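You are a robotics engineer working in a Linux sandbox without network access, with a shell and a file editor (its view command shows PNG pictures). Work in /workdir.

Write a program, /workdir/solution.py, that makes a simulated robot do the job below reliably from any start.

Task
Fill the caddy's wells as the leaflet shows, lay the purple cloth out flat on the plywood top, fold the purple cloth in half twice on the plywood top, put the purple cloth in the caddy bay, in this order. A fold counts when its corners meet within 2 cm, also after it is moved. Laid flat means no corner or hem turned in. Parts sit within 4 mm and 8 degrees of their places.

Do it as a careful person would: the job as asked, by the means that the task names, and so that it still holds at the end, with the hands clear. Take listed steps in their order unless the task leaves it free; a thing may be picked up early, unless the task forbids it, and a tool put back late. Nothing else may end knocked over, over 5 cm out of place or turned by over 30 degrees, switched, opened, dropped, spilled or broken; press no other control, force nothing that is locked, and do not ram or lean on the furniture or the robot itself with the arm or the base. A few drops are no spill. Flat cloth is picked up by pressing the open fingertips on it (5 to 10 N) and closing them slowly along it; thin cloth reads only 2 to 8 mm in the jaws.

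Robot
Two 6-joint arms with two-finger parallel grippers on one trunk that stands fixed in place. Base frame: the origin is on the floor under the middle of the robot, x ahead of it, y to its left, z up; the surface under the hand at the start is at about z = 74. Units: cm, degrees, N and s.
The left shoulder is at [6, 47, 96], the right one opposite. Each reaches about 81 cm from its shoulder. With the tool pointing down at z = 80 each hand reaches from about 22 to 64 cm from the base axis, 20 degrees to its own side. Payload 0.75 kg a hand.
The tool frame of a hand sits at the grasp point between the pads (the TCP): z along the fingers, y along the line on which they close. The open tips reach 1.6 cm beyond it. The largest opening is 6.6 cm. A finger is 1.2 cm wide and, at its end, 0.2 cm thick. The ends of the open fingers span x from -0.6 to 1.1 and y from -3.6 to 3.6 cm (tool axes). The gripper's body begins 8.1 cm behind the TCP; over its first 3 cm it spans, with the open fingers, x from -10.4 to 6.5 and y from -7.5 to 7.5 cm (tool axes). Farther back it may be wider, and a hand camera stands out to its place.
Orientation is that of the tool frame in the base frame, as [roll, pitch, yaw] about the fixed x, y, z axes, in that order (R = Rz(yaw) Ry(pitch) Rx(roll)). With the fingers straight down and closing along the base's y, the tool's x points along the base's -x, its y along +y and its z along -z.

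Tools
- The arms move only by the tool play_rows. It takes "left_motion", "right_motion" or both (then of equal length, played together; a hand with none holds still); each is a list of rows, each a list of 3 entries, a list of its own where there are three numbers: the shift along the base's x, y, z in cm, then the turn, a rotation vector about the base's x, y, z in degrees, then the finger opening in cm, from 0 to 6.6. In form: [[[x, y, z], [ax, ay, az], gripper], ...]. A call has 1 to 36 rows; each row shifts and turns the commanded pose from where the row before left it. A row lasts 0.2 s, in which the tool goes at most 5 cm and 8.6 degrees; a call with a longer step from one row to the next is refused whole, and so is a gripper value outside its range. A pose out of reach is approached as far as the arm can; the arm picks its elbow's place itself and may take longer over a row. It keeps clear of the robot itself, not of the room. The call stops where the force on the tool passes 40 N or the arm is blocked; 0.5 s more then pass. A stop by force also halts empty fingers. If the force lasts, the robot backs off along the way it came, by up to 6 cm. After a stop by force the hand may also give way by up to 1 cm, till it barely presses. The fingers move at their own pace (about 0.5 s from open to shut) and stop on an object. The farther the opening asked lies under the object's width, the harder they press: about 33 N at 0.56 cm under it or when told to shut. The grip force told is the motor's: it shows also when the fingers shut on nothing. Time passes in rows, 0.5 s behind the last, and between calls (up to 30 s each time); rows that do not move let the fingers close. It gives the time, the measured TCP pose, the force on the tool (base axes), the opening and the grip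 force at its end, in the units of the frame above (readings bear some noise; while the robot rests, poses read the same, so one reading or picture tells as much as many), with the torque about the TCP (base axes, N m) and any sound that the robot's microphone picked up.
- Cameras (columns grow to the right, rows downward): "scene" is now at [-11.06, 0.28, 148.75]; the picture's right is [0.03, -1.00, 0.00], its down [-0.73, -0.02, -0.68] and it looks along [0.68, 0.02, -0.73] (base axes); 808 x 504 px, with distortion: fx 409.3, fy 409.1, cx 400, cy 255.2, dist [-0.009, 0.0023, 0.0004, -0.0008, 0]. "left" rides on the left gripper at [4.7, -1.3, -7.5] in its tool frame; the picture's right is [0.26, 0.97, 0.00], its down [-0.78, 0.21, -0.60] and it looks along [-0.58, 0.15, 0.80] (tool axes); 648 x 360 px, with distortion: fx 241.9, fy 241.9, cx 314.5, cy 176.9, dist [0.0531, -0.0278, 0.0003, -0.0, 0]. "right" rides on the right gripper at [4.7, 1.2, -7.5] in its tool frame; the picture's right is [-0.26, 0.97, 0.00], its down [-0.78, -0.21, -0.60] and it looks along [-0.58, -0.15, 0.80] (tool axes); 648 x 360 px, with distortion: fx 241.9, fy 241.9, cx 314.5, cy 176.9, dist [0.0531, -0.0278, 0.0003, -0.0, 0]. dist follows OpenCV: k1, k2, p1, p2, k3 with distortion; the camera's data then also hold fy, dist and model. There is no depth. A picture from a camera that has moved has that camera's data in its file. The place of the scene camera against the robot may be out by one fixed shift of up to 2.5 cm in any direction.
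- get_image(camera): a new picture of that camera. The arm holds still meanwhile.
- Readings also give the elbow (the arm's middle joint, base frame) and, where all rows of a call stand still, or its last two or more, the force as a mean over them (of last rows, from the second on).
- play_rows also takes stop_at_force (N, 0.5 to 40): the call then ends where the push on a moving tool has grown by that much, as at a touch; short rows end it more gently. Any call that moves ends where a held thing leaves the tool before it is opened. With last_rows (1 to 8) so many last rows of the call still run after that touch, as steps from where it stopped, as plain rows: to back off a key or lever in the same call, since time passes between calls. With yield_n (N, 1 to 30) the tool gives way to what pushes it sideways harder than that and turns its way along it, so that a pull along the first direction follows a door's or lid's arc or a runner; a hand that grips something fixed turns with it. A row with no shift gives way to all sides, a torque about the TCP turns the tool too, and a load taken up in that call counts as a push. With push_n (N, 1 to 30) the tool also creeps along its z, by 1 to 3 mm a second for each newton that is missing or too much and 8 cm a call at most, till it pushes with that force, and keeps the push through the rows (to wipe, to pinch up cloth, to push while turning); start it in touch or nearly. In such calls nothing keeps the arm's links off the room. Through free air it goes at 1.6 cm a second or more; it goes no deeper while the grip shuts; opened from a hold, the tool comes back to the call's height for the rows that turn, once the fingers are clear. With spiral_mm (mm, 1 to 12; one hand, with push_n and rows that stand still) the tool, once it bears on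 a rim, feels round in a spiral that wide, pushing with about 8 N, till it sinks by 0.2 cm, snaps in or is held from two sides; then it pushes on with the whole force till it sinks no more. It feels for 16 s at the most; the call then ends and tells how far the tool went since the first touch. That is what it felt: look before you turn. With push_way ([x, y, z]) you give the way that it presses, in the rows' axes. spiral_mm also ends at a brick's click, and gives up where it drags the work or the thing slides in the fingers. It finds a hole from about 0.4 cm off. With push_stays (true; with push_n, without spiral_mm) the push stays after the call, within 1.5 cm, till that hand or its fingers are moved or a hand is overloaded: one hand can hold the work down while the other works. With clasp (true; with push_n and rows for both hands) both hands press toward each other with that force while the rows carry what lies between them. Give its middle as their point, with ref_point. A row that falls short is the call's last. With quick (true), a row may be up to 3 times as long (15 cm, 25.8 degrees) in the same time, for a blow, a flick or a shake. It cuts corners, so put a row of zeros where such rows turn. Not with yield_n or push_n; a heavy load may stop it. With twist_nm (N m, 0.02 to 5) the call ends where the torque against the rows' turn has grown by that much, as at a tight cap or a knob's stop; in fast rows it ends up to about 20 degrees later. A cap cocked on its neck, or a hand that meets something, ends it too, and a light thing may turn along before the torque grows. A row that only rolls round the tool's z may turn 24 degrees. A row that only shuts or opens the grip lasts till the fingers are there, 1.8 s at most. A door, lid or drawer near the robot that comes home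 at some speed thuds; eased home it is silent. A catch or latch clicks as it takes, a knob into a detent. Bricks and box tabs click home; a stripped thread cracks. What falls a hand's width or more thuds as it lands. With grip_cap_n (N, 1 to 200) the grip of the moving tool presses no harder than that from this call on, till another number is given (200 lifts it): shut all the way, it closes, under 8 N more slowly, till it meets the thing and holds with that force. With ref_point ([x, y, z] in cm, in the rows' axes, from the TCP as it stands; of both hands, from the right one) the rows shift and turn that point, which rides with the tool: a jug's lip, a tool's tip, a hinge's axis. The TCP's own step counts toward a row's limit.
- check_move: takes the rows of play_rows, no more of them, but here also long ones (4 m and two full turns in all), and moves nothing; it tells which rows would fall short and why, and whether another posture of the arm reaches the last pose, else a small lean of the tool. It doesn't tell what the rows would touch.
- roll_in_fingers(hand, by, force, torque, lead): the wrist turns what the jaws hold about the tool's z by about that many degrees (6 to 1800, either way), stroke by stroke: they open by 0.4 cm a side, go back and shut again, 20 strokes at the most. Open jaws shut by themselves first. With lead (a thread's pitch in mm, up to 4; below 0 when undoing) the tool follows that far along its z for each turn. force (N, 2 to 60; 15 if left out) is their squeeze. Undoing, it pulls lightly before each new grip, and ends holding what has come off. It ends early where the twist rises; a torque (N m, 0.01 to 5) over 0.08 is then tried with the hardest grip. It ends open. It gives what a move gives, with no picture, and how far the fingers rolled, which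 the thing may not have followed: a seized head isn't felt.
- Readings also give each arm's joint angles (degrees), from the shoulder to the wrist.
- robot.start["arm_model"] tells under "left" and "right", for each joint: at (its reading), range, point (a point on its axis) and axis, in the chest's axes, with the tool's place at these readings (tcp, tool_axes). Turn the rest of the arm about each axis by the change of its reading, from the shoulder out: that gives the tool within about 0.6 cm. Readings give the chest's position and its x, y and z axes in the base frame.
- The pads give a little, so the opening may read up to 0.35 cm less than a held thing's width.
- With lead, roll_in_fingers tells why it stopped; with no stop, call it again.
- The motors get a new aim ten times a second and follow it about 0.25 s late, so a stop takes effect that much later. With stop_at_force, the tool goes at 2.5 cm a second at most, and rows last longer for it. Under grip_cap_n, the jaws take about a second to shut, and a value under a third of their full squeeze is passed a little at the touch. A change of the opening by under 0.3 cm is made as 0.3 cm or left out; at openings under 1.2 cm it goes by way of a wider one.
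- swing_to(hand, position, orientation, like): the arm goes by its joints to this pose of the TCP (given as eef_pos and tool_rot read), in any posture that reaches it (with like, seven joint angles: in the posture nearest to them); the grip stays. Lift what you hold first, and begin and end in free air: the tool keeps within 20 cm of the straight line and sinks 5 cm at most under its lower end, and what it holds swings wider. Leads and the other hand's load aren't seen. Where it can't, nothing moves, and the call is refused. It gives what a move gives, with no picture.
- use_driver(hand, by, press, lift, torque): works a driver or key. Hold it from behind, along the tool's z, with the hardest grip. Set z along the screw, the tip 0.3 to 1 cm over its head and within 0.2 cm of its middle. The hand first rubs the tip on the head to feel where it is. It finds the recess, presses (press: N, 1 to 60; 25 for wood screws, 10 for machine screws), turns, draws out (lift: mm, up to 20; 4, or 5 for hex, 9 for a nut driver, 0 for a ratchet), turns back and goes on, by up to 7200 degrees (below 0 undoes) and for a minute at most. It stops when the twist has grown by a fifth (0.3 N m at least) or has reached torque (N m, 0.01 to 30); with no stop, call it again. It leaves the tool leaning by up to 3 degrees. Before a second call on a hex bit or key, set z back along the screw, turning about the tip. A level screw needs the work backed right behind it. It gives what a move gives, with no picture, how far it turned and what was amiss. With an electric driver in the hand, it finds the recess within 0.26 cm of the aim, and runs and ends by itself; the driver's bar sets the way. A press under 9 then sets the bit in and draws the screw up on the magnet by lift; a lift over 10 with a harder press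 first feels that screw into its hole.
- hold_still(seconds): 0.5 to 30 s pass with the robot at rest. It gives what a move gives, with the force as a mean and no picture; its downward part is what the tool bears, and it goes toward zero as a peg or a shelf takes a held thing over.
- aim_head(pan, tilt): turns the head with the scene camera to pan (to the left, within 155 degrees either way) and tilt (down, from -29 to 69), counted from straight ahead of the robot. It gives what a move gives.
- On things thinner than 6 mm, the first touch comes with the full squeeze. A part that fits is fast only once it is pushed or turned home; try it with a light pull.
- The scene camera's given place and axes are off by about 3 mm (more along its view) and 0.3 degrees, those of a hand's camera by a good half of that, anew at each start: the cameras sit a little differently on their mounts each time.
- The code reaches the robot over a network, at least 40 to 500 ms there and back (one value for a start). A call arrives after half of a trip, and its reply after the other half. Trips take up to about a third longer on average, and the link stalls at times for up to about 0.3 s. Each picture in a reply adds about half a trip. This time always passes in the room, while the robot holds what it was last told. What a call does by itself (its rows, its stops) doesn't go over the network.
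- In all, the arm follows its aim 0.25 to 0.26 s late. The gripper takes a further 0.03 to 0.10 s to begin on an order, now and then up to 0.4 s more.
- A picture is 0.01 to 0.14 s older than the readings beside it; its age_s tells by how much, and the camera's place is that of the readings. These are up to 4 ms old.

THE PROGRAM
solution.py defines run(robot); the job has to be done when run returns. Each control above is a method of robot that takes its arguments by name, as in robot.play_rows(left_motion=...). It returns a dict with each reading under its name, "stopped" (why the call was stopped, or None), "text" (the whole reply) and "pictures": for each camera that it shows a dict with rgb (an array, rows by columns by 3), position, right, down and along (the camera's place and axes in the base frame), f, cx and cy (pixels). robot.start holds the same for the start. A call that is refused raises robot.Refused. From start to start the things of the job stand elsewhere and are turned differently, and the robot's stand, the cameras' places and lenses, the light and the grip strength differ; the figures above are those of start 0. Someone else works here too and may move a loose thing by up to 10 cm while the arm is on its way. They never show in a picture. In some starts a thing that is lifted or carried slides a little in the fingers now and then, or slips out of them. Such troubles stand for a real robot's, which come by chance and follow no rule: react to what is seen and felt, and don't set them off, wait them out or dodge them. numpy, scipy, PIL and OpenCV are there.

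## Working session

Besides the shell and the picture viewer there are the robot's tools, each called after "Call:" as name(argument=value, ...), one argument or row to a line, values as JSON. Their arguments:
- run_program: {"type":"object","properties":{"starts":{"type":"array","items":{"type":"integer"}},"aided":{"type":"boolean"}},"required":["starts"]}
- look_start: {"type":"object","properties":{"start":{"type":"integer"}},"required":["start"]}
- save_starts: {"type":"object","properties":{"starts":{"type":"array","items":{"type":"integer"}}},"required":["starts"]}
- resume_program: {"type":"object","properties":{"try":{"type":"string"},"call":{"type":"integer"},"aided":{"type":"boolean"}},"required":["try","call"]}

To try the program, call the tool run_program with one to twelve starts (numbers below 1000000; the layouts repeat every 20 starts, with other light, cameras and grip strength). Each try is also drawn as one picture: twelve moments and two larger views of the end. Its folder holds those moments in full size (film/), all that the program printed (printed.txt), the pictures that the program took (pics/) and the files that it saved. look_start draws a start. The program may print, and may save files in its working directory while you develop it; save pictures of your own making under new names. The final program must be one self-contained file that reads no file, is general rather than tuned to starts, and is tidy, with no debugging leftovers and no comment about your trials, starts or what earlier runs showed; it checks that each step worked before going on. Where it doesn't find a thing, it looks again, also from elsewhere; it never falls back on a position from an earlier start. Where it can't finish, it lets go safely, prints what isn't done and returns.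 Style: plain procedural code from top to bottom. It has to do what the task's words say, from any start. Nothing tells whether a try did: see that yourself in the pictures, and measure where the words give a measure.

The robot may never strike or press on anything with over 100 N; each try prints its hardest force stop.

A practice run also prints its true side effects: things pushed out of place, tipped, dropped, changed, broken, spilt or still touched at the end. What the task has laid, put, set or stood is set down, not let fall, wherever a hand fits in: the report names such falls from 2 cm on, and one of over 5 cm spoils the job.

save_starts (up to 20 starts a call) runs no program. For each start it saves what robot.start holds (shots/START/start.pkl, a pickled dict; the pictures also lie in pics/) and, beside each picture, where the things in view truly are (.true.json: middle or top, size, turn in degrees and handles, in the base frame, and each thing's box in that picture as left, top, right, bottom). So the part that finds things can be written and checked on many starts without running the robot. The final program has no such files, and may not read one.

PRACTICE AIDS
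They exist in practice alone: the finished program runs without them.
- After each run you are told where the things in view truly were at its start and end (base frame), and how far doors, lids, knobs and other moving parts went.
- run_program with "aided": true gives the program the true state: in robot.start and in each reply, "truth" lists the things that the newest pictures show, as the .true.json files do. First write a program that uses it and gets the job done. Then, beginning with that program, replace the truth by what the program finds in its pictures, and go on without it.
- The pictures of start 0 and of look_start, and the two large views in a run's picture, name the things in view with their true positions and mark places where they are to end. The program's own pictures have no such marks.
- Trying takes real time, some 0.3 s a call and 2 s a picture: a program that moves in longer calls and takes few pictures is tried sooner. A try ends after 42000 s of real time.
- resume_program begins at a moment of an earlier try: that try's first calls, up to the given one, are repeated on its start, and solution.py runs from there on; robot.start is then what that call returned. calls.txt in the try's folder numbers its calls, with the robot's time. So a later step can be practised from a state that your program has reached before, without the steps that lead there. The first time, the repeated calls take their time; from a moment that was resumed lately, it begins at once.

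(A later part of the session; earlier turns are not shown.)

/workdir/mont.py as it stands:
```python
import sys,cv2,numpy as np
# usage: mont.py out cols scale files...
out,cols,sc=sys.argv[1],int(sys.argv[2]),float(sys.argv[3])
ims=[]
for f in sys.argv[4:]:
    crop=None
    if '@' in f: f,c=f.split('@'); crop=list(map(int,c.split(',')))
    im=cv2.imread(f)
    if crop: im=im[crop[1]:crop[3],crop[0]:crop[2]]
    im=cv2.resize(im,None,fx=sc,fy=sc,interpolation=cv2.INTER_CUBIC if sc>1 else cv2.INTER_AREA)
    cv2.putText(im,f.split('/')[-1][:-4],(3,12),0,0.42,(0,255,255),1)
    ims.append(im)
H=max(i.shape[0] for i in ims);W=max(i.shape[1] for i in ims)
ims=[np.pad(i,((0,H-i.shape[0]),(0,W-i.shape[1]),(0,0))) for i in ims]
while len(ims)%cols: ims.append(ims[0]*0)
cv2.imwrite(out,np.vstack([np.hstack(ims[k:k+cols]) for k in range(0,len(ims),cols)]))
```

Call:
run_program(
  starts=[1,2,3,4,5,6],
  aided=true,
)

```text
start 1: the program ran to its end; ended at 12 s after 10 calls; force stops 0; side effects: none; picture: runs/003_start1/film.png
truly, at the start (base frame, cm): wax tin middle [49.6, -29.5, 76.4], turned -86.0 degrees; pocket lube can middle [69.6, -33.7, 79.6], turned -148.0 degrees; tyre sealant bottle middle [36.4, -26.4, 78.6], turned -109.0 degrees; chrome polish bottle middle [53.6, -41.4, 78.9], turned -84.0 degrees; visor spray bottle middle [41.5, -46.8, 79.0], turned -127.0 degrees; touch-up paint bottle middle [40.9, -34.1, 77.4], turned -115.0 degrees; spare bulb case middle [65.3, -26.2, 76.9], turned -170.0 degrees; purple cloth middle [45.6, 29.3, 76.3], its own corners [[40.9, 27.5, 74.1], [48.2, 20.4, 74.1], [40.1, 25.0, 78.2], [50.5, 41.7, 74.3]], 21% lying open; plywood top top [66.0, 0.0, 74.0], turned -90.0 degrees; caddy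 bay top [44.6, -10.0, 74.4], turned -90.0 degrees
truly, at the end (base frame, cm): wax tin middle [49.6, -29.5, 76.4], turned -86.0 degrees; pocket lube can middle [69.6, -33.7, 79.6], turned -148.0 degrees; tyre sealant bottle middle [36.4, -26.4, 78.6], turned -109.0 degrees; chrome polish bottle middle [53.6, -41.4, 78.9], turned -84.0 degrees; visor spray bottle middle [41.5, -46.8, 79.0], turned -127.0 degrees; touch-up paint bottle middle [40.9, -34.1, 77.4], turned -115.0 degrees; spare bulb case middle [65.3, -26.2, 76.9], turned -170.0 degrees; purple cloth middle [45.7, 29.5, 76.2], its own corners [[40.9, 27.5, 74.1], [48.2, 20.4, 74.1], [40.1, 25.3, 78.1], [50.7, 42.1, 74.1]], 21% lying open; plywood top top [66.0, 0.0, 74.0], turned -90.0 degrees; caddy bay top [44.6, -10.0, 74.4], turned -90.0 degrees
start 1798673480.25223 /workdir/runs/003_start1 2
left to [ 30  62 105] err [-0.1  -0.01  0.29] t 3.2 real 6.1 None [-7.4, -4.4, -4.5] 6.61
right to [ 30 -62 105] err [ 0.36 -0.16 -0.08] t 4.4 real 8.2 None [8.2, -5.1, 4.2] 6.61
pic scene real 9.8
left to [50.13 40.77 85.  ] err [-0.79  0.15 -0.21] t 6.9 real 15.1 None [-11.2, 1.7, 1.3] 3.99
pic left real 16.5
left to [50.13 40.77 75.3 ] err [ 0.69 -0.13  0.46] t 8.2 real 20.1 None [3.7, -0.2, 3.6] 3.99
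left to [50.13 40.77 75.3 ] err [ 0.58 -0.03  0.4 ] t 9.5 real 29.5 None [9.8, -1.8, 7.7] 0.0
left to [ 40  30 116] err [-0.55  0.06 -1.6 ] t 12.1 real 42.4 None [1.2, 0.6, -5.5] 0.0
pic scene real 44.0
[{'name': 'purple cloth', 'centre': [45.7, 29.5, 76.2], 'corners': [[50.7, 42.1, 74.1], [44.2, 39.6, 75.1], [42.5, 21.1, 74.3], [48.2, 20.4, 74.1]], 'top_z': 79.7, 'own_corners': [[40.9, 27.5, 74.1], [48.2, 20.4, 74.1], [40.1, 25.3, 78.1], [50.7, 42.1, 74.1]], 'lies_open': 0.21}]
pic left real 45.2

start 2: the program ran to its end; ended at 15 s after 10 calls; force stops 0; side effects: ck cloth is still touched; picture: runs/003_start2/film.png
truly, at the start (base frame, cm): wax tin middle [60.1, -22.1, 76.4], turned 41.0 degrees; pocket lube can middle [63.3, -10.5, 79.6], turned -146.0 degrees; tyre sealant bottle middle [37.9, -22.1, 78.6], turned 34.0 degrees; chrome polish bottle middle [51.4, -28.2, 78.9], turned 168.0 degrees; visor spray bottle middle [44.4, -35.3, 79.0], turned 24.0 degrees; touch-up paint bottle middle [33.4, -30.0, 77.4], turned -111.0 degrees; spare bulb case middle [28.4, -26.4, 76.9], turned 8.0 degrees; purple cloth middle [45.5, 37.0, 76.0], its own corners [[40.5, 36.5, 74.1], [46.9, 29.7, 74.1], [47.5, 31.3, 77.4], [48.8, 49.8, 74.1]], 23% lying open; plywood top top [56.0, 10.0, 74.0], turned -90.0 degrees; caddy bay top [34.6, 0.0, 74.4], turned -90.0 degrees; care kit caddy middle [41.0, 0.0, 75.5], turned -90.0 degrees
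truly, at the end (base frame, cm): wax tin middle [60.1, -22.1, 76.4], turned 41.0 degrees; pocket lube can middle [63.3, -10.5, 79.6], turned -146.0 degrees; tyre sealant bottle middle [37.9, -22.1, 78.6], turned 34.0 degrees; chrome polish bottle middle [51.4, -28.2, 78.9], turned 168.0 degrees; visor spray bottle middle [44.4, -35.3, 79.0], turned 24.0 degrees; touch-up paint bottle middle [33.4, -30.0, 77.4], turned -111.0 degrees; spare bulb case middle [28.4, -26.4, 76.9], turned 8.0 degrees; purple cloth middle [36.8, 29.1, 97.9], its own corners [[37.7, 31.8, 87.3], [41.0, 29.0, 80.0], [41.0, 25.5, 93.3], [38.6, 29.4, 112.6]], 11% lying open; plywood top top [56.0, 10.0, 74.0], turned -90.0 degrees; caddy bay top [34.6, 0.0, 74.4], turned -90.0 degrees
start 1798673477.9717622 /workdir/runs/003_start2 2
left to [ 30  62 105] err [-0.06 -0.19  0.15] t 2.7 real 5.1 None [-6.3, -3.9, -5.3] 6.6
right to [ 30 -62 105] err [ 0.35 -0.27  0.08] t 4.1 real 7.6 None [7.6, -5.1, 3.0] 6.6
pic scene real 9.7
left to [48.55 48.83 85.  ] err [-0.63  0.19  0.01] t 7.4 real 15.7 None [-10.4, -0.7, 2.8] 4.0
pic left real 17.8
left to [48.55 48.83 75.3 ] err [0.8  0.11 0.49] t 9.4 real 23.5 None [2.4, 1.3, 6.6] 4.0
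left to [48.55 48.83 75.3 ] err [0.58 0.16 0.46] t 10.8 real 36.8 None [4.7, 1.5, 13.9] 0.92
left to [ 40  30 116] err [-0.42 -0.5  -1.75] t 13.9 real 65.3 None [-0.1, 0.6, -6.2] 0.36
pic scene real 69.0
[{'name': 'purple cloth', 'centre': [36.4, 29.5, 97.9], 'corners': [[42.3, 27.8, 84.4], [35.7, 33.3, 105.4], [26.4, 32.4, 89.4], [35.6, 21.3, 94.0]], 'top_z': 114.5, 'own_corners': [[36.8, 32.5, 87.3], [39.8, 30.0, 79.8], [40.5, 26.0, 93.2], [38.6, 29.4, 112.6]], 'lies_open': 0.11}]
pic left real 73.4

start 3: the program ran to its end; ended at 14 s after 10 calls; force stops 0; side effects: ck cloth is still touched; picture: runs/003_start3/film.png
truly, at the start (base frame, cm): wax tin middle [57.4, -27.3, 76.4], turned 2.0 degrees; pocket lube can middle [41.8, -40.7, 79.6], turned 141.0 degrees; tyre sealant bottle middle [28.7, -23.2, 78.6], turned -77.0 degrees; chrome polish bottle middle [49.5, -27.8, 78.9], turned -168.0 degrees; visor spray bottle middle [26.0, -30.8, 79.0], turned -125.0 degrees; touch-up paint bottle middle [44.4, -20.7, 77.4], turned -94.0 degrees; spare bulb case middle [27.0, -37.5, 76.9], turned 156.0 degrees; purple cloth middle [39.1, 26.7, 76.2], its own corners [[34.0, 25.8, 74.1], [38.4, 16.9, 74.1], [33.3, 25.3, 77.5], [47.1, 34.4, 74.1]], 20% lying open; plywood top top [51.0, 5.0, 74.0], turned -90.0 degrees; caddy bay top [29.6, -5.0, 74.4], turned -90.0 degrees; care kit caddy middle [36.0, -5.0, 75.5], turned -90.0 degrees; leaflet middle [70.7, 2.0, 87.3], turned -83.0 degrees
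truly, at the end (base frame, cm): wax tin middle [57.4, -27.3, 76.4], turned 2.0 degrees; pocket lube can middle [41.8, -40.7, 79.6], turned 141.0 degrees; tyre sealant bottle middle [28.7, -23.2, 78.6], turned -77.0 degrees; chrome polish bottle middle [49.5, -27.8, 78.9], turned -168.0 degrees; visor spray bottle middle [26.0, -30.8, 79.0], turned -125.0 degrees; touch-up paint bottle middle [44.4, -20.7, 77.4], turned -94.0 degrees; spare bulb case middle [27.0, -37.5, 76.9], turned 156.0 degrees; purple cloth middle [38.0, 29.6, 98.9], its own corners [[35.4, 34.9, 85.9], [34.2, 30.1, 82.7], [42.6, 28.3, 98.9], [46.1, 28.1, 106.4]], 12% lying open; plywood top top [51.0, 5.0, 74.0], turned -90.0 degrees; caddy bay top [29.6, -5.0, 74.4], turned -90.0 degrees
start 1798673476.0725687 /workdir/runs/003_start3 2
left to [ 30  62 105] err [-0.39 -0.25  0.32] t 3.0 real 5.6 None [-5.9, -3.5, -4.9] 6.6
right to [ 30 -62 105] err [-0.23  0.46  0.39] t 5.8 real 11.6 None [-7.5, 3.4, -6.4] 6.6
pic scene real 13.7
left to [46.38 33.71 85.  ] err [-0.47  0.28 -0.05] t 8.4 real 18.8 None [-9.0, 2.0, 2.3] 4.0
pic left real 20.2
left to [46.38 33.71 75.3 ] err [ 0.55 -0.06  0.67] t 9.8 real 26.6 None [1.4, -1.3, 7.1] 4.0
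left to [46.38 33.71 75.3 ] err [ 0.5  -0.04  0.49] t 11.2 real 41.5 None [-5.5, 2.6, 16.8] 0.22
left to [ 40  30 116] err [ 0.02 -0.01 -2.15] t 13.8 real 66.6 None [1.0, -0.6, -5.6] 0.21
pic scene real 69.3
[{'name': 'purple cloth', 'centre': [37.4, 27.8, 99.0], 'corners': [[46.2, 27.8, 106.5], [34.2, 34.9, 96.1], [31.8, 29.3, 90.7], [38.8, 17.9, 89.2]], 'top_z': 114.5, 'own_corners': [[37.4, 31.2, 85.0], [34.0, 25.8, 83.0], [44.2, 31.0, 98.9], [46.2, 27.8, 106.5]], 'lies_open': 0.16}]
pic left real 72.3

start 4: the program ran to its end; ended at 14 s after 10 calls; force stops 0; side effects: none; picture: runs/003_start4/film.png
truly, at the start (base frame, cm): wax tin middle [48.7, -23.3, 76.4], turned -123.0 degrees; pocket lube can middle [60.2, -28.7, 79.6], turned -139.0 degrees; tyre sealant bottle middle [34.4, -42.9, 78.6], turned -73.0 degrees; chrome polish bottle middle [41.8, -32.4, 78.9], turned 102.0 degrees; visor spray bottle middle [36.8, -23.8, 79.0], turned 19.0 degrees; touch-up paint bottle middle [60.8, -21.6, 77.4], turned 4.0 degrees; spare bulb case middle [42.4, -41.9, 76.9], turned 158.0 degrees; purple cloth middle [45.1, 33.6, 75.9], its own corners [[40.6, 33.2, 74.1], [46.2, 25.1, 74.1], [39.3, 28.9, 77.4], [52.1, 44.9, 74.1]], 22% lying open; plywood top top [61.0, 5.0, 74.0], turned -90.0 degrees; caddy bay top [39.6, -5.0, 74.4], turned -90.0 degrees; care kit caddy middle [46.0, -5.0, 75.5], turned -90.0 degrees
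truly, at the end (base frame, cm): wax tin middle [48.7, -23.3, 76.4], turned -123.0 degrees; pocket lube can middle [60.2, -28.7, 79.6], turned -139.0 degrees; tyre sealant bottle middle [34.4, -42.9, 78.6], turned -73.0 degrees; chrome polish bottle middle [41.8, -32.4, 78.9], turned 102.0 degrees; visor spray bottle middle [36.8, -23.8, 79.0], turned 19.0 degrees; touch-up paint bottle middle [60.8, -21.6, 77.4], turned 4.0 degrees; spare bulb case middle [42.4, -41.9, 76.9], turned 158.0 degrees; purple cloth middle [45.0, 33.7, 75.8], its own corners [[40.6, 33.2, 74.1], [46.1, 25.1, 74.1], [39.2, 28.8, 77.3], [50.1, 44.6, 76.2]], 21% lying open; plywood top top [61.0, 5.0, 74.0], turned -90.0 degrees; caddy bay top [39.6, -5.0, 74.4], turned -90.0 degrees
start 1798673482.1483307 /workdir/runs/003_start4 2
left to [ 30  62 105] err [-0.36 -0.3   0.33] t 3.3 real 7.5 None [-6.7, -4.8, -5.3] 6.6
right to [ 30 -62 105] err [ 0.1  -0.31  0.13] t 4.7 real 10.9 None [8.3, -5.2, 3.3] 6.6
pic scene real 12.9
left to [51.57 44.05 85.  ] err [-0.58  0.    0.21] t 7.5 real 18.1 None [-10.2, 0.0, 1.6] 4.0
pic left real 20.1
left to [51.57 44.05 75.3 ] err [ 0.43 -0.04  0.4 ] t 9.4 real 24.3 None [-0.8, 0.1, 6.1] 4.01
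left to [51.57 44.05 75.3 ] err [0.53 0.07 0.44] t 10.4 real 32.7 None [-5.1, 0.2, 12.5] 0.0
left to [ 40  30 116] err [ 0.06 -0.05 -1.75] t 13.2 real 47.0 None [1.3, -0.7, -5.4] 0.0
pic scene real 49.6
[{'name': 'purple cloth', 'centre': [45.0, 33.7, 75.8], 'corners': [[50.7, 44.8, 75.0], [47.0, 44.7, 74.1], [39.2, 28.8, 77.3], [47.4, 24.4, 76.3]], 'top_z': 78.7, 'own_corners': [[40.6, 33.2, 74.1], [46.1, 25.1, 74.1], [39.2, 28.8, 77.3], [50.1, 44.6, 76.2]], 'lies_open': 0.21}]
pic left real 52.0

start 5: the program ran to its end; ended at 17 s after 10 calls; force stops 0; side effects: ck cloth is still touched; picture: runs/003_start5/film.png
truly, at the start (base frame, cm): wax tin middle [28.1, -33.2, 76.4], turned -1.0 degrees; pocket lube can middle [34.9, -23.2, 79.6], turned -101.0 degrees; tyre sealant bottle middle [59.2, -11.7, 78.6], turned -112.0 degrees; chrome polish bottle middle [25.5, -23.9, 78.9], turned 4.0 degrees; visor spray bottle middle [49.7, -35.4, 79.0], turned -97.0 degrees; touch-up paint bottle middle [43.9, -26.3, 77.4], turned -35.0 degrees; spare bulb case middle [29.7, -47.8, 76.9], turned -41.0 degrees; purple cloth middle [37.9, 32.3, 75.9], its own corners [[33.6, 32.7, 74.1], [38.8, 24.6, 74.1], [31.8, 29.0, 77.5], [44.4, 43.9, 74.1]], 21% lying open; plywood top top [51.0, 5.0, 74.0], turned -90.0 degrees; caddy bay top [29.6, -5.0, 74.4], turned -90.0 degrees; care kit caddy middle [36.0, -5.0, 75.5], turned -90.0 degrees
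truly, at the end (base frame, cm): wax tin middle [28.1, -33.2, 76.4], turned -1.0 degrees; pocket lube can middle [34.9, -23.2, 79.6], turned -101.0 degrees; tyre sealant bottle middle [59.2, -11.7, 78.6], turned -112.0 degrees; chrome polish bottle middle [25.5, -23.9, 78.9], turned 4.0 degrees; visor spray bottle middle [49.7, -35.4, 79.0], turned -97.0 degrees; touch-up paint bottle middle [43.9, -26.3, 77.4], turned -35.0 degrees; spare bulb case middle [29.7, -47.8, 76.9], turned -41.0 degrees; purple cloth middle [38.1, 30.3, 95.7], its own corners [[42.0, 32.6, 87.4], [34.0, 26.2, 77.8], [43.3, 36.4, 90.8], [41.3, 31.5, 112.0]], 15% lying open; plywood top top [51.0, 5.0, 74.0], turned -90.0 degrees; caddy bay top [29.6, -5.0, 74.4], turned -90.0 degrees
start 1798673474.3871815 /workdir/runs/003_start5 2
left to [ 30  62 105] err [-0.1  -0.4   0.34] t 3.2 real 5.9 None [-6.5, -3.8, -6.1] 6.6
right to [ 30 -62 105] err [-0.36  0.11  0.11] t 6.3 real 13.2 None [-6.0, 4.4, -3.5] 6.6
pic scene real 16.7
left to [43.91 43.03 85.  ] err [-0.67  0.59 -0.12] t 9.4 real 22.7 None [-9.9, 0.0, 2.9] 4.0
pic left real 25.0
left to [43.91 43.03 75.3 ] err [ 0.58 -0.17  0.51] t 11.6 real 30.5 None [1.8, 0.0, 6.3] 3.98
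left to [43.91 43.03 75.3 ] err [ 0.73 -0.27  0.46] t 13.1 real 44.7 None [3.8, 0.2, 11.8] 0.76
left to [ 40  30 116] err [-0.34 -0.05 -1.54] t 16.0 real 70.0 None [-1.8, 1.9, -6.7] 0.3
pic scene real 74.6
[{'name': 'purple cloth', 'centre': [37.9, 31.1, 95.8], 'corners': [[46.5, 30.7, 90.2], [33.7, 38.2, 87.4], [29.7, 29.1, 81.7], [45.6, 28.1, 89.7]], 'top_z': 114.3, 'own_corners': [[42.6, 34.3, 87.7], [33.5, 28.5, 77.9], [44.2, 34.3, 90.4], [41.3, 31.5, 111.9]], 'lies_open': 0.13}]
pic left real 80.2

start 6: the program ran to its end; ended at 13 s after 10 calls; force stops 0; side effects: none; picture: runs/003_start6/film.png
truly, at the start (base frame, cm): wax tin middle [41.9, -43.8, 76.4], turned 94.0 degrees; pocket lube can middle [32.0, -47.8, 79.6], turned 12.0 degrees; tyre sealant bottle middle [34.4, -38.2, 78.6], turned -178.0 degrees; chrome polish bottle middle [50.7, -43.6, 78.9], turned 71.0 degrees; visor spray bottle middle [65.9, -35.0, 79.0], turned 144.0 degrees; touch-up paint bottle middle [44.1, -53.9, 77.4], turned 45.0 degrees; spare bulb case middle [50.7, -36.0, 76.9], turned 78.0 degrees; purple cloth middle [42.4, 11.0, 76.1], its own corners [[38.2, 8.9, 74.1], [45.3, 1.6, 74.1], [37.3, 6.4, 77.3], [50.3, 18.9, 74.1]], 21% lying open; plywood top top [61.0, -10.0, 74.0], turned -90.0 degrees; caddy bay top [39.6, -20.0, 74.4], turned -90.0 degrees; care kit caddy middle [46.0, -20.0, 75.5], turned -90.0 degrees
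truly, at the end (base frame, cm): wax tin middle [41.9, -43.8, 76.4], turned 94.0 degrees; pocket lube can middle [32.0, -47.8, 79.6], turned 12.0 degrees; tyre sealant bottle middle [34.4, -38.2, 78.6], turned -178.0 degrees; chrome polish bottle middle [50.7, -43.6, 78.9], turned 71.0 degrees; visor spray bottle middle [65.9, -35.0, 79.0], turned 144.0 degrees; touch-up paint bottle middle [44.1, -53.9, 77.4], turned 45.0 degrees; spare bulb case middle [50.7, -36.0, 76.9], turned 78.0 degrees; purple cloth middle [42.5, 11.0, 76.0], its own corners [[38.2, 8.9, 74.1], [45.0, 1.4, 74.1], [37.4, 6.9, 77.0], [50.8, 18.0, 74.1]], 21% lying open; plywood top top [61.0, -10.0, 74.0], turned -90.0 degrees; caddy bay top [39.6, -20.0, 74.4], turned -90.0 degrees
start 1798673471.9360392 /workdir/runs/003_start6 2
left to [ 30  62 105] err [-0.45 -0.38  0.73] t 3.2 real 8.2 None [-6.3, -2.9, -4.6] 6.6
right to [ 30 -62 105] err [-0.16  0.57 -0.1 ] t 5.2 real 12.2 None [-7.4, 4.1, -3.4] 6.6
pic scene real 14.2
left to [49.59 18.19 85.  ] err [-0.14  0.4  -0.52] t 8.3 real 19.9 None [-11.4, 7.1, 0.4] 4.0
pic left real 21.3
left to [49.59 18.19 75.3 ] err [0.1  0.13 0.45] t 9.6 real 26.5 None [0.9, -0.7, 6.5] 4.0
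left to [49.59 18.19 75.3 ] err [0.3  0.05 0.41] t 10.4 real 33.0 None [1.7, -1.1, 10.2] 0.0
left to [ 40  30 116] err [ 0.35 -0.27 -1.6 ] t 13.2 real 48.3 None [1.4, -1.7, -6.0] 0.0
pic scene real 50.1
[{'name': 'purple cloth', 'centre': [42.5, 11.0, 76.0], 'corners': [[48.6, 23.0, 74.8], [45.5, 22.7, 74.8], [39.3, 2.0, 74.4], [46.2, 2.0, 76.3]], 'top_z': 79.2, 'own_corners': [[38.2, 8.9, 74.1], [45.0, 1.4, 74.1], [37.4, 6.9, 77.0], [50.8, 18.0, 74.1]], 'lies_open': 0.21}]
pic left real 51.4
```

```bash
cd /workdir; ls runs; for d in runs/00[3-8]*; do echo $d; cut -c1-420 $d/printed.txt; done
```

```text
002_start0
003_start1
003_start2
003_start3
003_start4
003_start5
003_start6
runs/003_start1
start 1798673480.25223 /workdir/runs/003_start1 2
left to [ 30  62 105] err [-0.1  -0.01  0.29] t 3.2 real 6.1 None [-7.4, -4.4, -4.5] 6.61
right to [ 30 -62 105] err [ 0.36 -0.16 -0.08] t 4.4 real 8.2 None [8.2, -5.1, 4.2] 6.61
pic scene real 9.8
left to [50.13 40.77 85.  ] err [-0.79  0.15 -0.21] t 6.9 real 15.1 None [-11.2, 1.7, 1.3] 3.99
pic left real 16.5
left to [50.13 40.77 75.3 ] err [ 0.69 -0.13  0.46] t 8.2 real 20.1 None [3.7, -0.2, 3.6] 3.99
left to [50.13 40.77 75.3 ] err [ 0.58 -0.03  0.4 ] t 9.5 real 29.5 None [9.8, -1.8, 7.7] 0.0
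left to [ 40  30 116] err [-0.55  0.06 -1.6 ] t 12.1 real 42.4 None [1.2, 0.6, -5.5] 0.0
pic scene real 44.0
[{'name': 'purple cloth', 'centre': [45.7, 29.5, 76.2], 'corners': [[50.7, 42.1, 74.1], [44.2, 39.6, 75.1], [42.5, 21.1, 74.3], [48.2, 20.4, 74.1]], 'top_z': 79.7, 'own_corners': [[40.9, 27.5, 74.1], [48.2, 20.4, 74.1], [40.1, 25.3, 78.1], [50.7, 42.1, 74.1]], 'lies_open': 0.21}]
pic left real 45.2
runs/003_start2
start 1798673477.9717622 /workdir/runs/003_start2 2
left to [ 30  62 105] err [-0.06 -0.19  0.15] t 2.7 real 5.1 None [-6.3, -3.9, -5.3] 6.6
right to [ 30 -62 105] err [ 0.35 -0.27  0.08] t 4.1 real 7.6 None [7.6, -5.1, 3.0] 6.6
pic scene real 9.7
left to [48.55 48.83 85.  ] err [-0.63  0.19  0.01] t 7.4 real 15.7 None [-10.4, -0.7, 2.8] 4.0
pic left real 17.8
left to [48.55 48.83 75.3 ] err [0.8  0.11 0.49] t 9.4 real 23.5 None [2.4, 1.3, 6.6] 4.0
left to [48.55 48.83 75.3 ] err [0.58 0.16 0.46] t 10.8 real 36.8 None [4.7, 1.5, 13.9] 0.92
left to [ 40  30 116] err [-0.42 -0.5  -1.75] t 13.9 real 65.3 None [-0.1, 0.6, -6.2] 0.36
pic scene real 69.0
[{'name': 'purple cloth', 'centre': [36.4, 29.5, 97.9], 'corners': [[42.3, 27.8, 84.4], [35.7, 33.3, 105.4], [26.4, 32.4, 89.4], [35.6, 21.3, 94.0]], 'top_z': 114.5, 'own_corners': [[36.8, 32.5, 87.3], [39.8, 30.0, 79.8], [40.5, 26.0, 93.2], [38.6, 29.4, 112.6]], 'lies_open': 0.11}]
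pic left real 73.4
runs/003_start3
start 1798673476.0725687 /workdir/runs/003_start3 2
left to [ 30  62 105] err [-0.39 -0.25  0.32] t 3.0 real 5.6 None [-5.9, -3.5, -4.9] 6.6
right to [ 30 -62 105] err [-0.23  0.46  0.39] t 5.8 real 11.6 None [-7.5, 3.4, -6.4] 6.6
pic scene real 13.7
left to [46.38 33.71 85.  ] err [-0.47  0.28 -0.05] t 8.4 real 18.8 None [-9.0, 2.0, 2.3] 4.0
pic left real 20.2
left to [46.38 33.71 75.3 ] err [ 0.55 -0.06  0.67] t 9.8 real 26.6 None [1.4, -1.3, 7.1] 4.0
left to [46.38 33.71 75.3 ] err [ 0.5  -0.04  0.49] t 11.2 real 41.5 None [-5.5, 2.6, 16.8] 0.22
left to [ 40  30 116] err [ 0.02 -0.01 -2.15] t 13.8 real 66.6 None [1.0, -0.6, -5.6] 0.21
pic scene real 69.3
[{'name': 'purple cloth', 'centre': [37.4, 27.8, 99.0], 'corners': [[46.2, 27.8, 106.5], [34.2, 34.9, 96.1], [31.8, 29.3, 90.7], [38.8, 17.9, 89.2]], 'top_z': 114.5, 'own_corners': [[37.4, 31.2, 85.0], [34.0, 25.8, 83.0], [44.2, 31.0, 98.9], [46.2, 27.8, 106.5]], 'lies_open': 0.16}]
pic left real 72.3
runs/003_start4
start 1798673482.1483307 /workdir/runs/003_start4 2
left to [ 30  62 105] err [-0.36 -0.3   0.33] t 3.3 real 7.5 None [-6.7, -4.8, -5.3] 6.6
right to [ 30 -62 105] err [ 0.1  -0.31  0.13] t 4.7 real 10.9 None [8.3, -5.2, 3.3] 6.6
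pic scene real 12.9
left to [51.57 44.05 85.  ] err [-0.58  0.    0.21] t 7.5 real 18.1 None [-10.2, 0.0, 1.6] 4.0
pic left real 20.1
left to [51.57 44.05 75.3 ] err [ 0.43 -0.04  0.4 ] t 9.4 real 24.3 None [-0.8, 0.1, 6.1] 4.01
left to [51.57 44.05 75.3 ] err [0.53 0.07 0.44] t 10.4 real 32.7 None [-5.1, 0.2, 12.5] 0.0
left to [ 40  30 116] err [ 0.06 -0.05 -1.75] t 13.2 real 47.0 None [1.3, -0.7, -5.4] 0.0
pic scene real 49.6
[{'name': 'purple cloth', 'centre': [45.0, 33.7, 75.8], 'corners': [[50.7, 44.8, 75.0], [47.0, 44.7, 74.1], [39.2, 28.8, 77.3], [47.4, 24.4, 76.3]], 'top_z': 78.7, 'own_corners': [[40.6, 33.2, 74.1], [46.1, 25.1, 74.1], [39.2, 28.8, 77.3], [50.1, 44.6, 76.2]], 'lies_open': 0.21}]
pic left real 52.0
runs/003_start5
start 1798673474.3871815 /workdir/runs/003_start5 2
left to [ 30  62 105] err [-0.1  -0.4   0.34] t 3.2 real 5.9 None [-6.5, -3.8, -6.1] 6.6
right to [ 30 -62 105] err [-0.36  0.11  0.11] t 6.3 real 13.2 None [-6.0, 4.4, -3.5] 6.6
pic scene real 16.7
left to [43.91 43.03 85.  ] err [-0.67  0.59 -0.12] t 9.4 real 22.7 None [-9.9, 0.0, 2.9] 4.0
pic left real 25.0
left to [43.91 43.03 75.3 ] err [ 0.58 -0.17  0.51] t 11.6 real 30.5 None [1.8, 0.0, 6.3] 3.98
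left to [43.91 43.03 75.3 ] err [ 0.73 -0.27  0.46] t 13.1 real 44.7 None [3.8, 0.2, 11.8] 0.76
left to [ 40  30 116] err [-0.34 -0.05 -1.54] t 16.0 real 70.0 None [-1.8, 1.9, -6.7] 0.3
pic scene real 74.6
[{'name': 'purple cloth', 'centre': [37.9, 31.1, 95.8], 'corners': [[46.5, 30.7, 90.2], [33.7, 38.2, 87.4], [29.7, 29.1, 81.7], [45.6, 28.1, 89.7]], 'top_z': 114.3, 'own_corners': [[42.6, 34.3, 87.7], [33.5, 28.5, 77.9], [44.2, 34.3, 90.4], [41.3, 31.5, 111.9]], 'lies_open': 0.13}]
pic left real 80.2
runs/003_start6
start 1798673471.9360392 /workdir/runs/003_start6 2
left to [ 30  62 105] err [-0.45 -0.38  0.73] t 3.2 real 8.2 None [-6.3, -2.9, -4.6] 6.6
right to [ 30 -62 105] err [-0.16  0.57 -0.1 ] t 5.2 real 12.2 None [-7.4, 4.1, -3.4] 6.6
pic scene real 14.2
left to [49.59 18.19 85.  ] err [-0.14  0.4  -0.52] t 8.3 real 19.9 None [-11.4, 7.1, 0.4] 4.0
pic left real 21.3
left to [49.59 18.19 75.3 ] err [0.1  0.13 0.45] t 9.6 real 26.5 None [0.9, -0.7, 6.5] 4.0
left to [49.59 18.19 75.3 ] err [0.3  0.05 0.41] t 10.4 real 33.0 None [1.7, -1.1, 10.2] 0.0
left to [ 40  30 116] err [ 0.35 -0.27 -1.6 ] t 13.2 real 48.3 None [1.4, -1.7, -6.0] 0.0
pic scene real 50.1
[{'name': 'purple cloth', 'centre': [42.5, 11.0, 76.0], 'corners': [[48.6, 23.0, 74.8], [45.5, 22.7, 74.8], [39.3, 2.0, 74.4], [46.2, 2.0, 76.3]], 'top_z': 79.2, 'own_corners': [[38.2, 8.9, 74.1], [45.0, 1.4, 74.1], [37.4, 6.9, 77.0], [50.8, 18.0, 74.1]], 'lies_open': 0.21}]
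pic left real 51.4
```

```bash
cd /workdir; ls runs/003_start2/pics; python3 mont.py tmp/a.png 3 0.9 runs/003_start{1,2,3,4,5,6}/pics/006_left.png; python3 mont.py tmp/b.png 3 1.6 runs/003_start{2,3,5}/pics/011_scene.png@80,0,400,400 
```

```text
000_left.json
000_left.png
000_right.json
000_right.png
000_scene.json
000_scene.png
003_scene.json
003_scene.png
005_left.json
005_left.png
010_scene.json
010_scene.png
011_left.json
011_left.png[ WARN:0@0.011] global loadsave.cpp:275 findDecoder imread_('runs/003_start1/pics/006_left.png'): can't open/read file: check file path/integrity
Traceback (most recent call last):
  File "/workdir/mont.py", line 10, in <module>
    im=cv2.resize(im,None,fx=sc,fy=sc,interpolation=cv2.INTER_CUBIC if sc>1 else cv2.INTER_AREA)
cv2.error: OpenCV(4.12.0) /io/opencv/modules/imgproc/src/resize.cpp:4208: error: (-215:Assertion failed) !ssize.empty() in function 'resize'

[ WARN:0@0.010] global loadsave.cpp:275 findDecoder imread_('runs/003_start2/pics/011_scene.png'): can't open/read file: check file path/integrity
Traceback (most recent call last):
  File "/workdir/mont.py", line 9, in <module>
    if crop: im=im[crop[1]:crop[3],crop[0]:crop[2]]
                ~~^^^^^^^^^^^^^^^^^^^^^^^^^^^^^^^^^
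TypeError: 'NoneType' object is not subscriptable
```

```bash
cd /workdir; python3 mont.py tmp/a.png 3 0.9 runs/003_start{1,2,3,4,5,6}/pics/005_left.png; python3 mont.py tmp/b.png 3 1.6 runs/003_start{2,3,5}/pics/010_scene.png@80,0,400,400 
```

```text
[ WARN:0@0.030] global loadsave.cpp:275 findDecoder imread_('runs/003_start3/pics/005_left.png'): can't open/read file: check file path/integrity
Traceback (most recent call last):
  File "/workdir/mont.py", line 10, in <module>
    im=cv2.resize(im,None,fx=sc,fy=sc,interpolation=cv2.INTER_CUBIC if sc>1 else cv2.INTER_AREA)
cv2.error: OpenCV(4.12.0) /io/opencv/modules/imgproc/src/resize.cpp:4208: error: (-215:Assertion failed) !ssize.empty() in function 'resize'

[ WARN:0@0.033] global loadsave.cpp:275 findDecoder imread_('runs/003_start3/pics/010_scene.png'): can't open/read file: check file path/integrity
Traceback (most recent call last):
  File "/workdir/mont.py", line 9, in <module>
    if crop: im=im[crop[1]:crop[3],crop[0]:crop[2]]
                ~~^^^^^^^^^^^^^^^^^^^^^^^^^^^^^^^^^
TypeError: 'NoneType' object is not subscriptable
```

View /workdir/tmp/a.png

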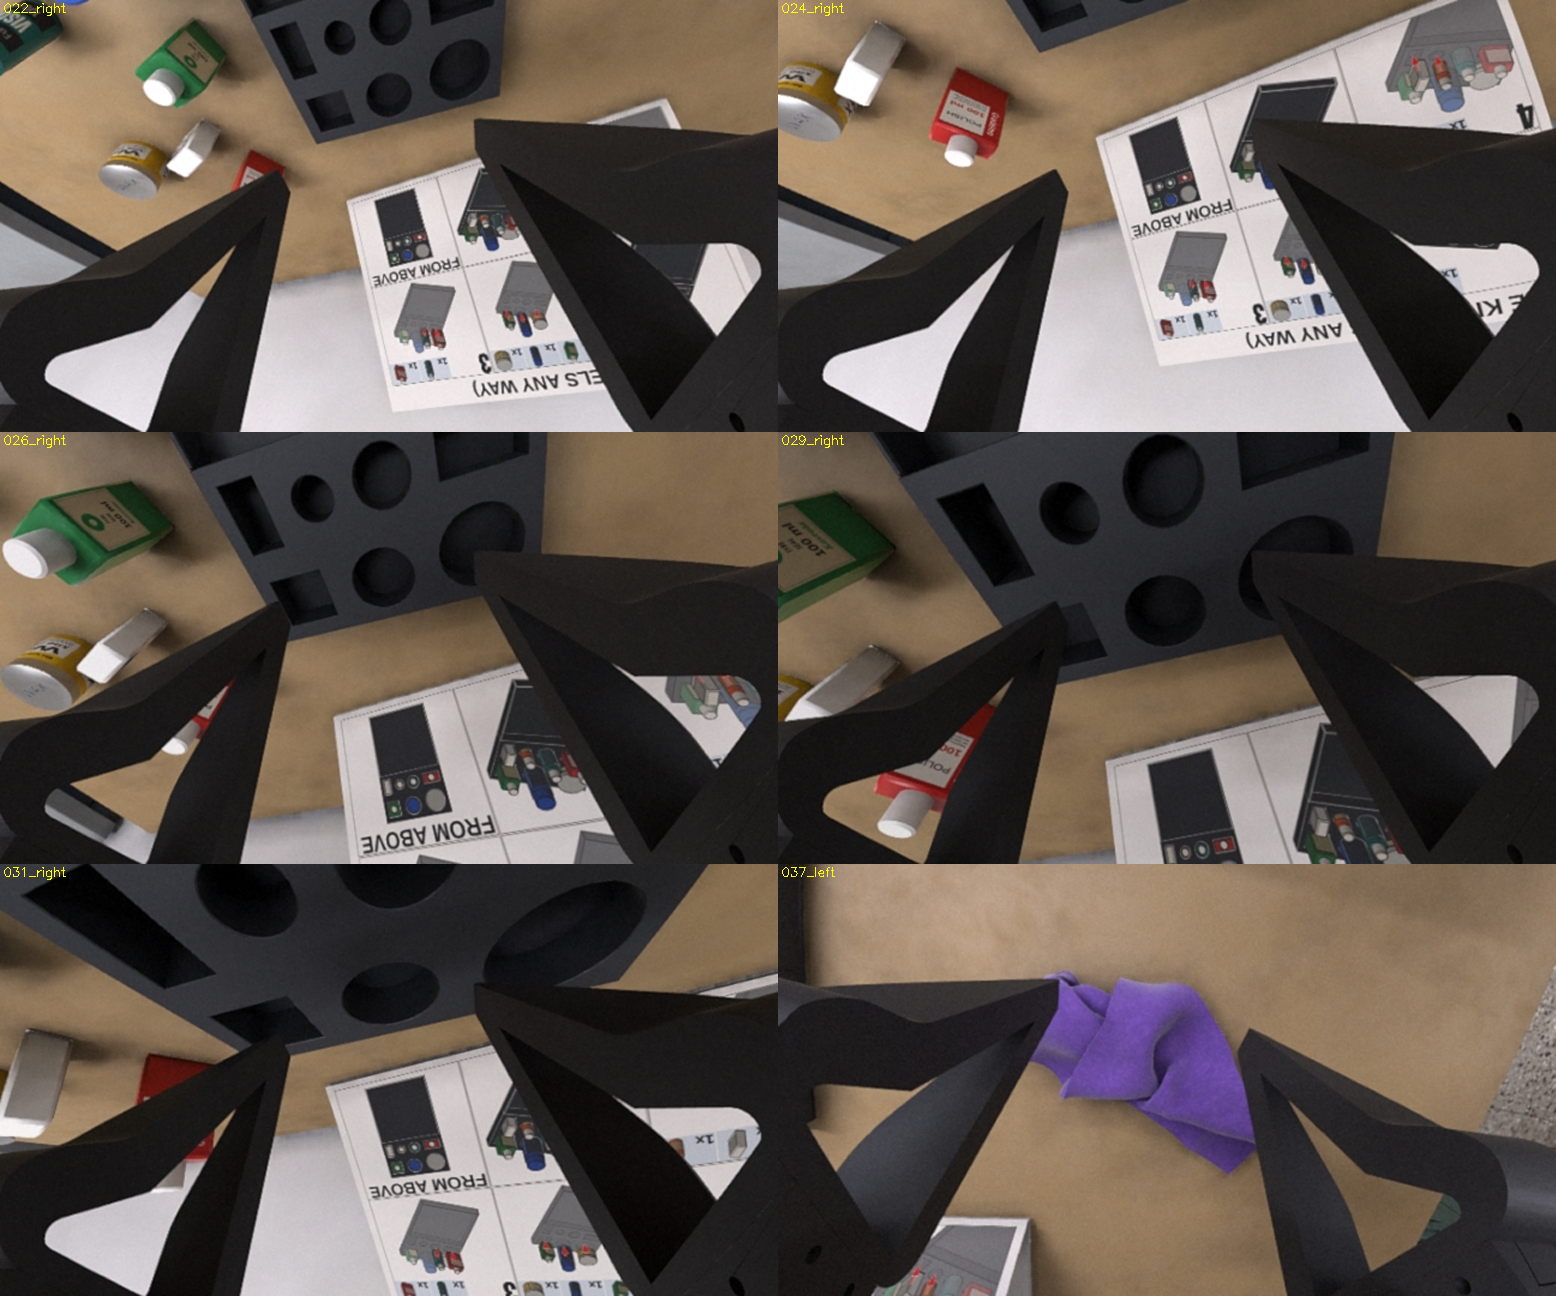

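View /workdir/tmp/b.png

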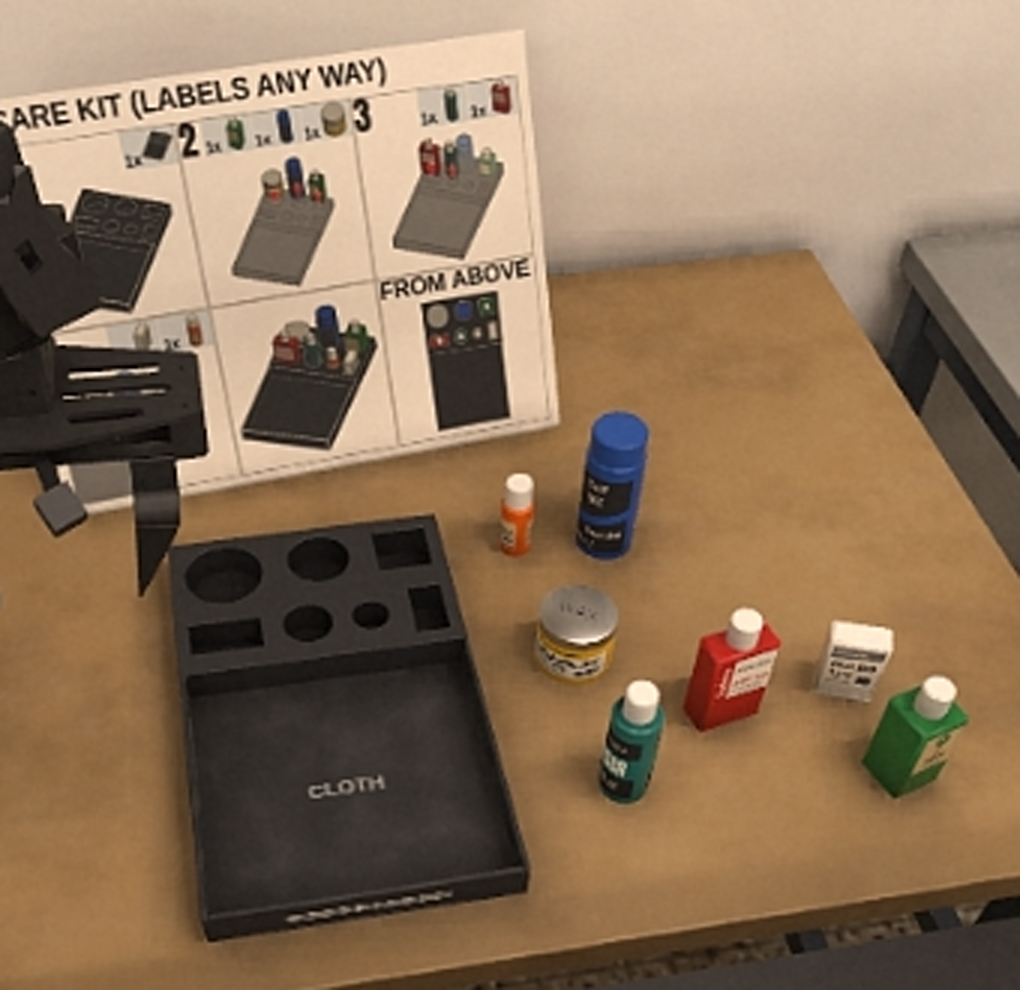

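```bash
cd /workdir; sed -i 's/^ims=\[\]/import os,glob\nif os.path.exists(out): os.remove(out)\nims=[]/' mont.py; python3 mont.py tmp/a.png 3 0.7 $(for s in 1 2 3 4 5 6; do ls runs/003_start$s/pics/*left.png | sed -n 2p; done); python3 mont.py tmp/b.png 3 1.3 $(for s in 2 3 5; do echo $(ls runs/003_start$s/pics/*scene.png | tail -1)@80,0,400,400; done)
```

```text
(no output)
```

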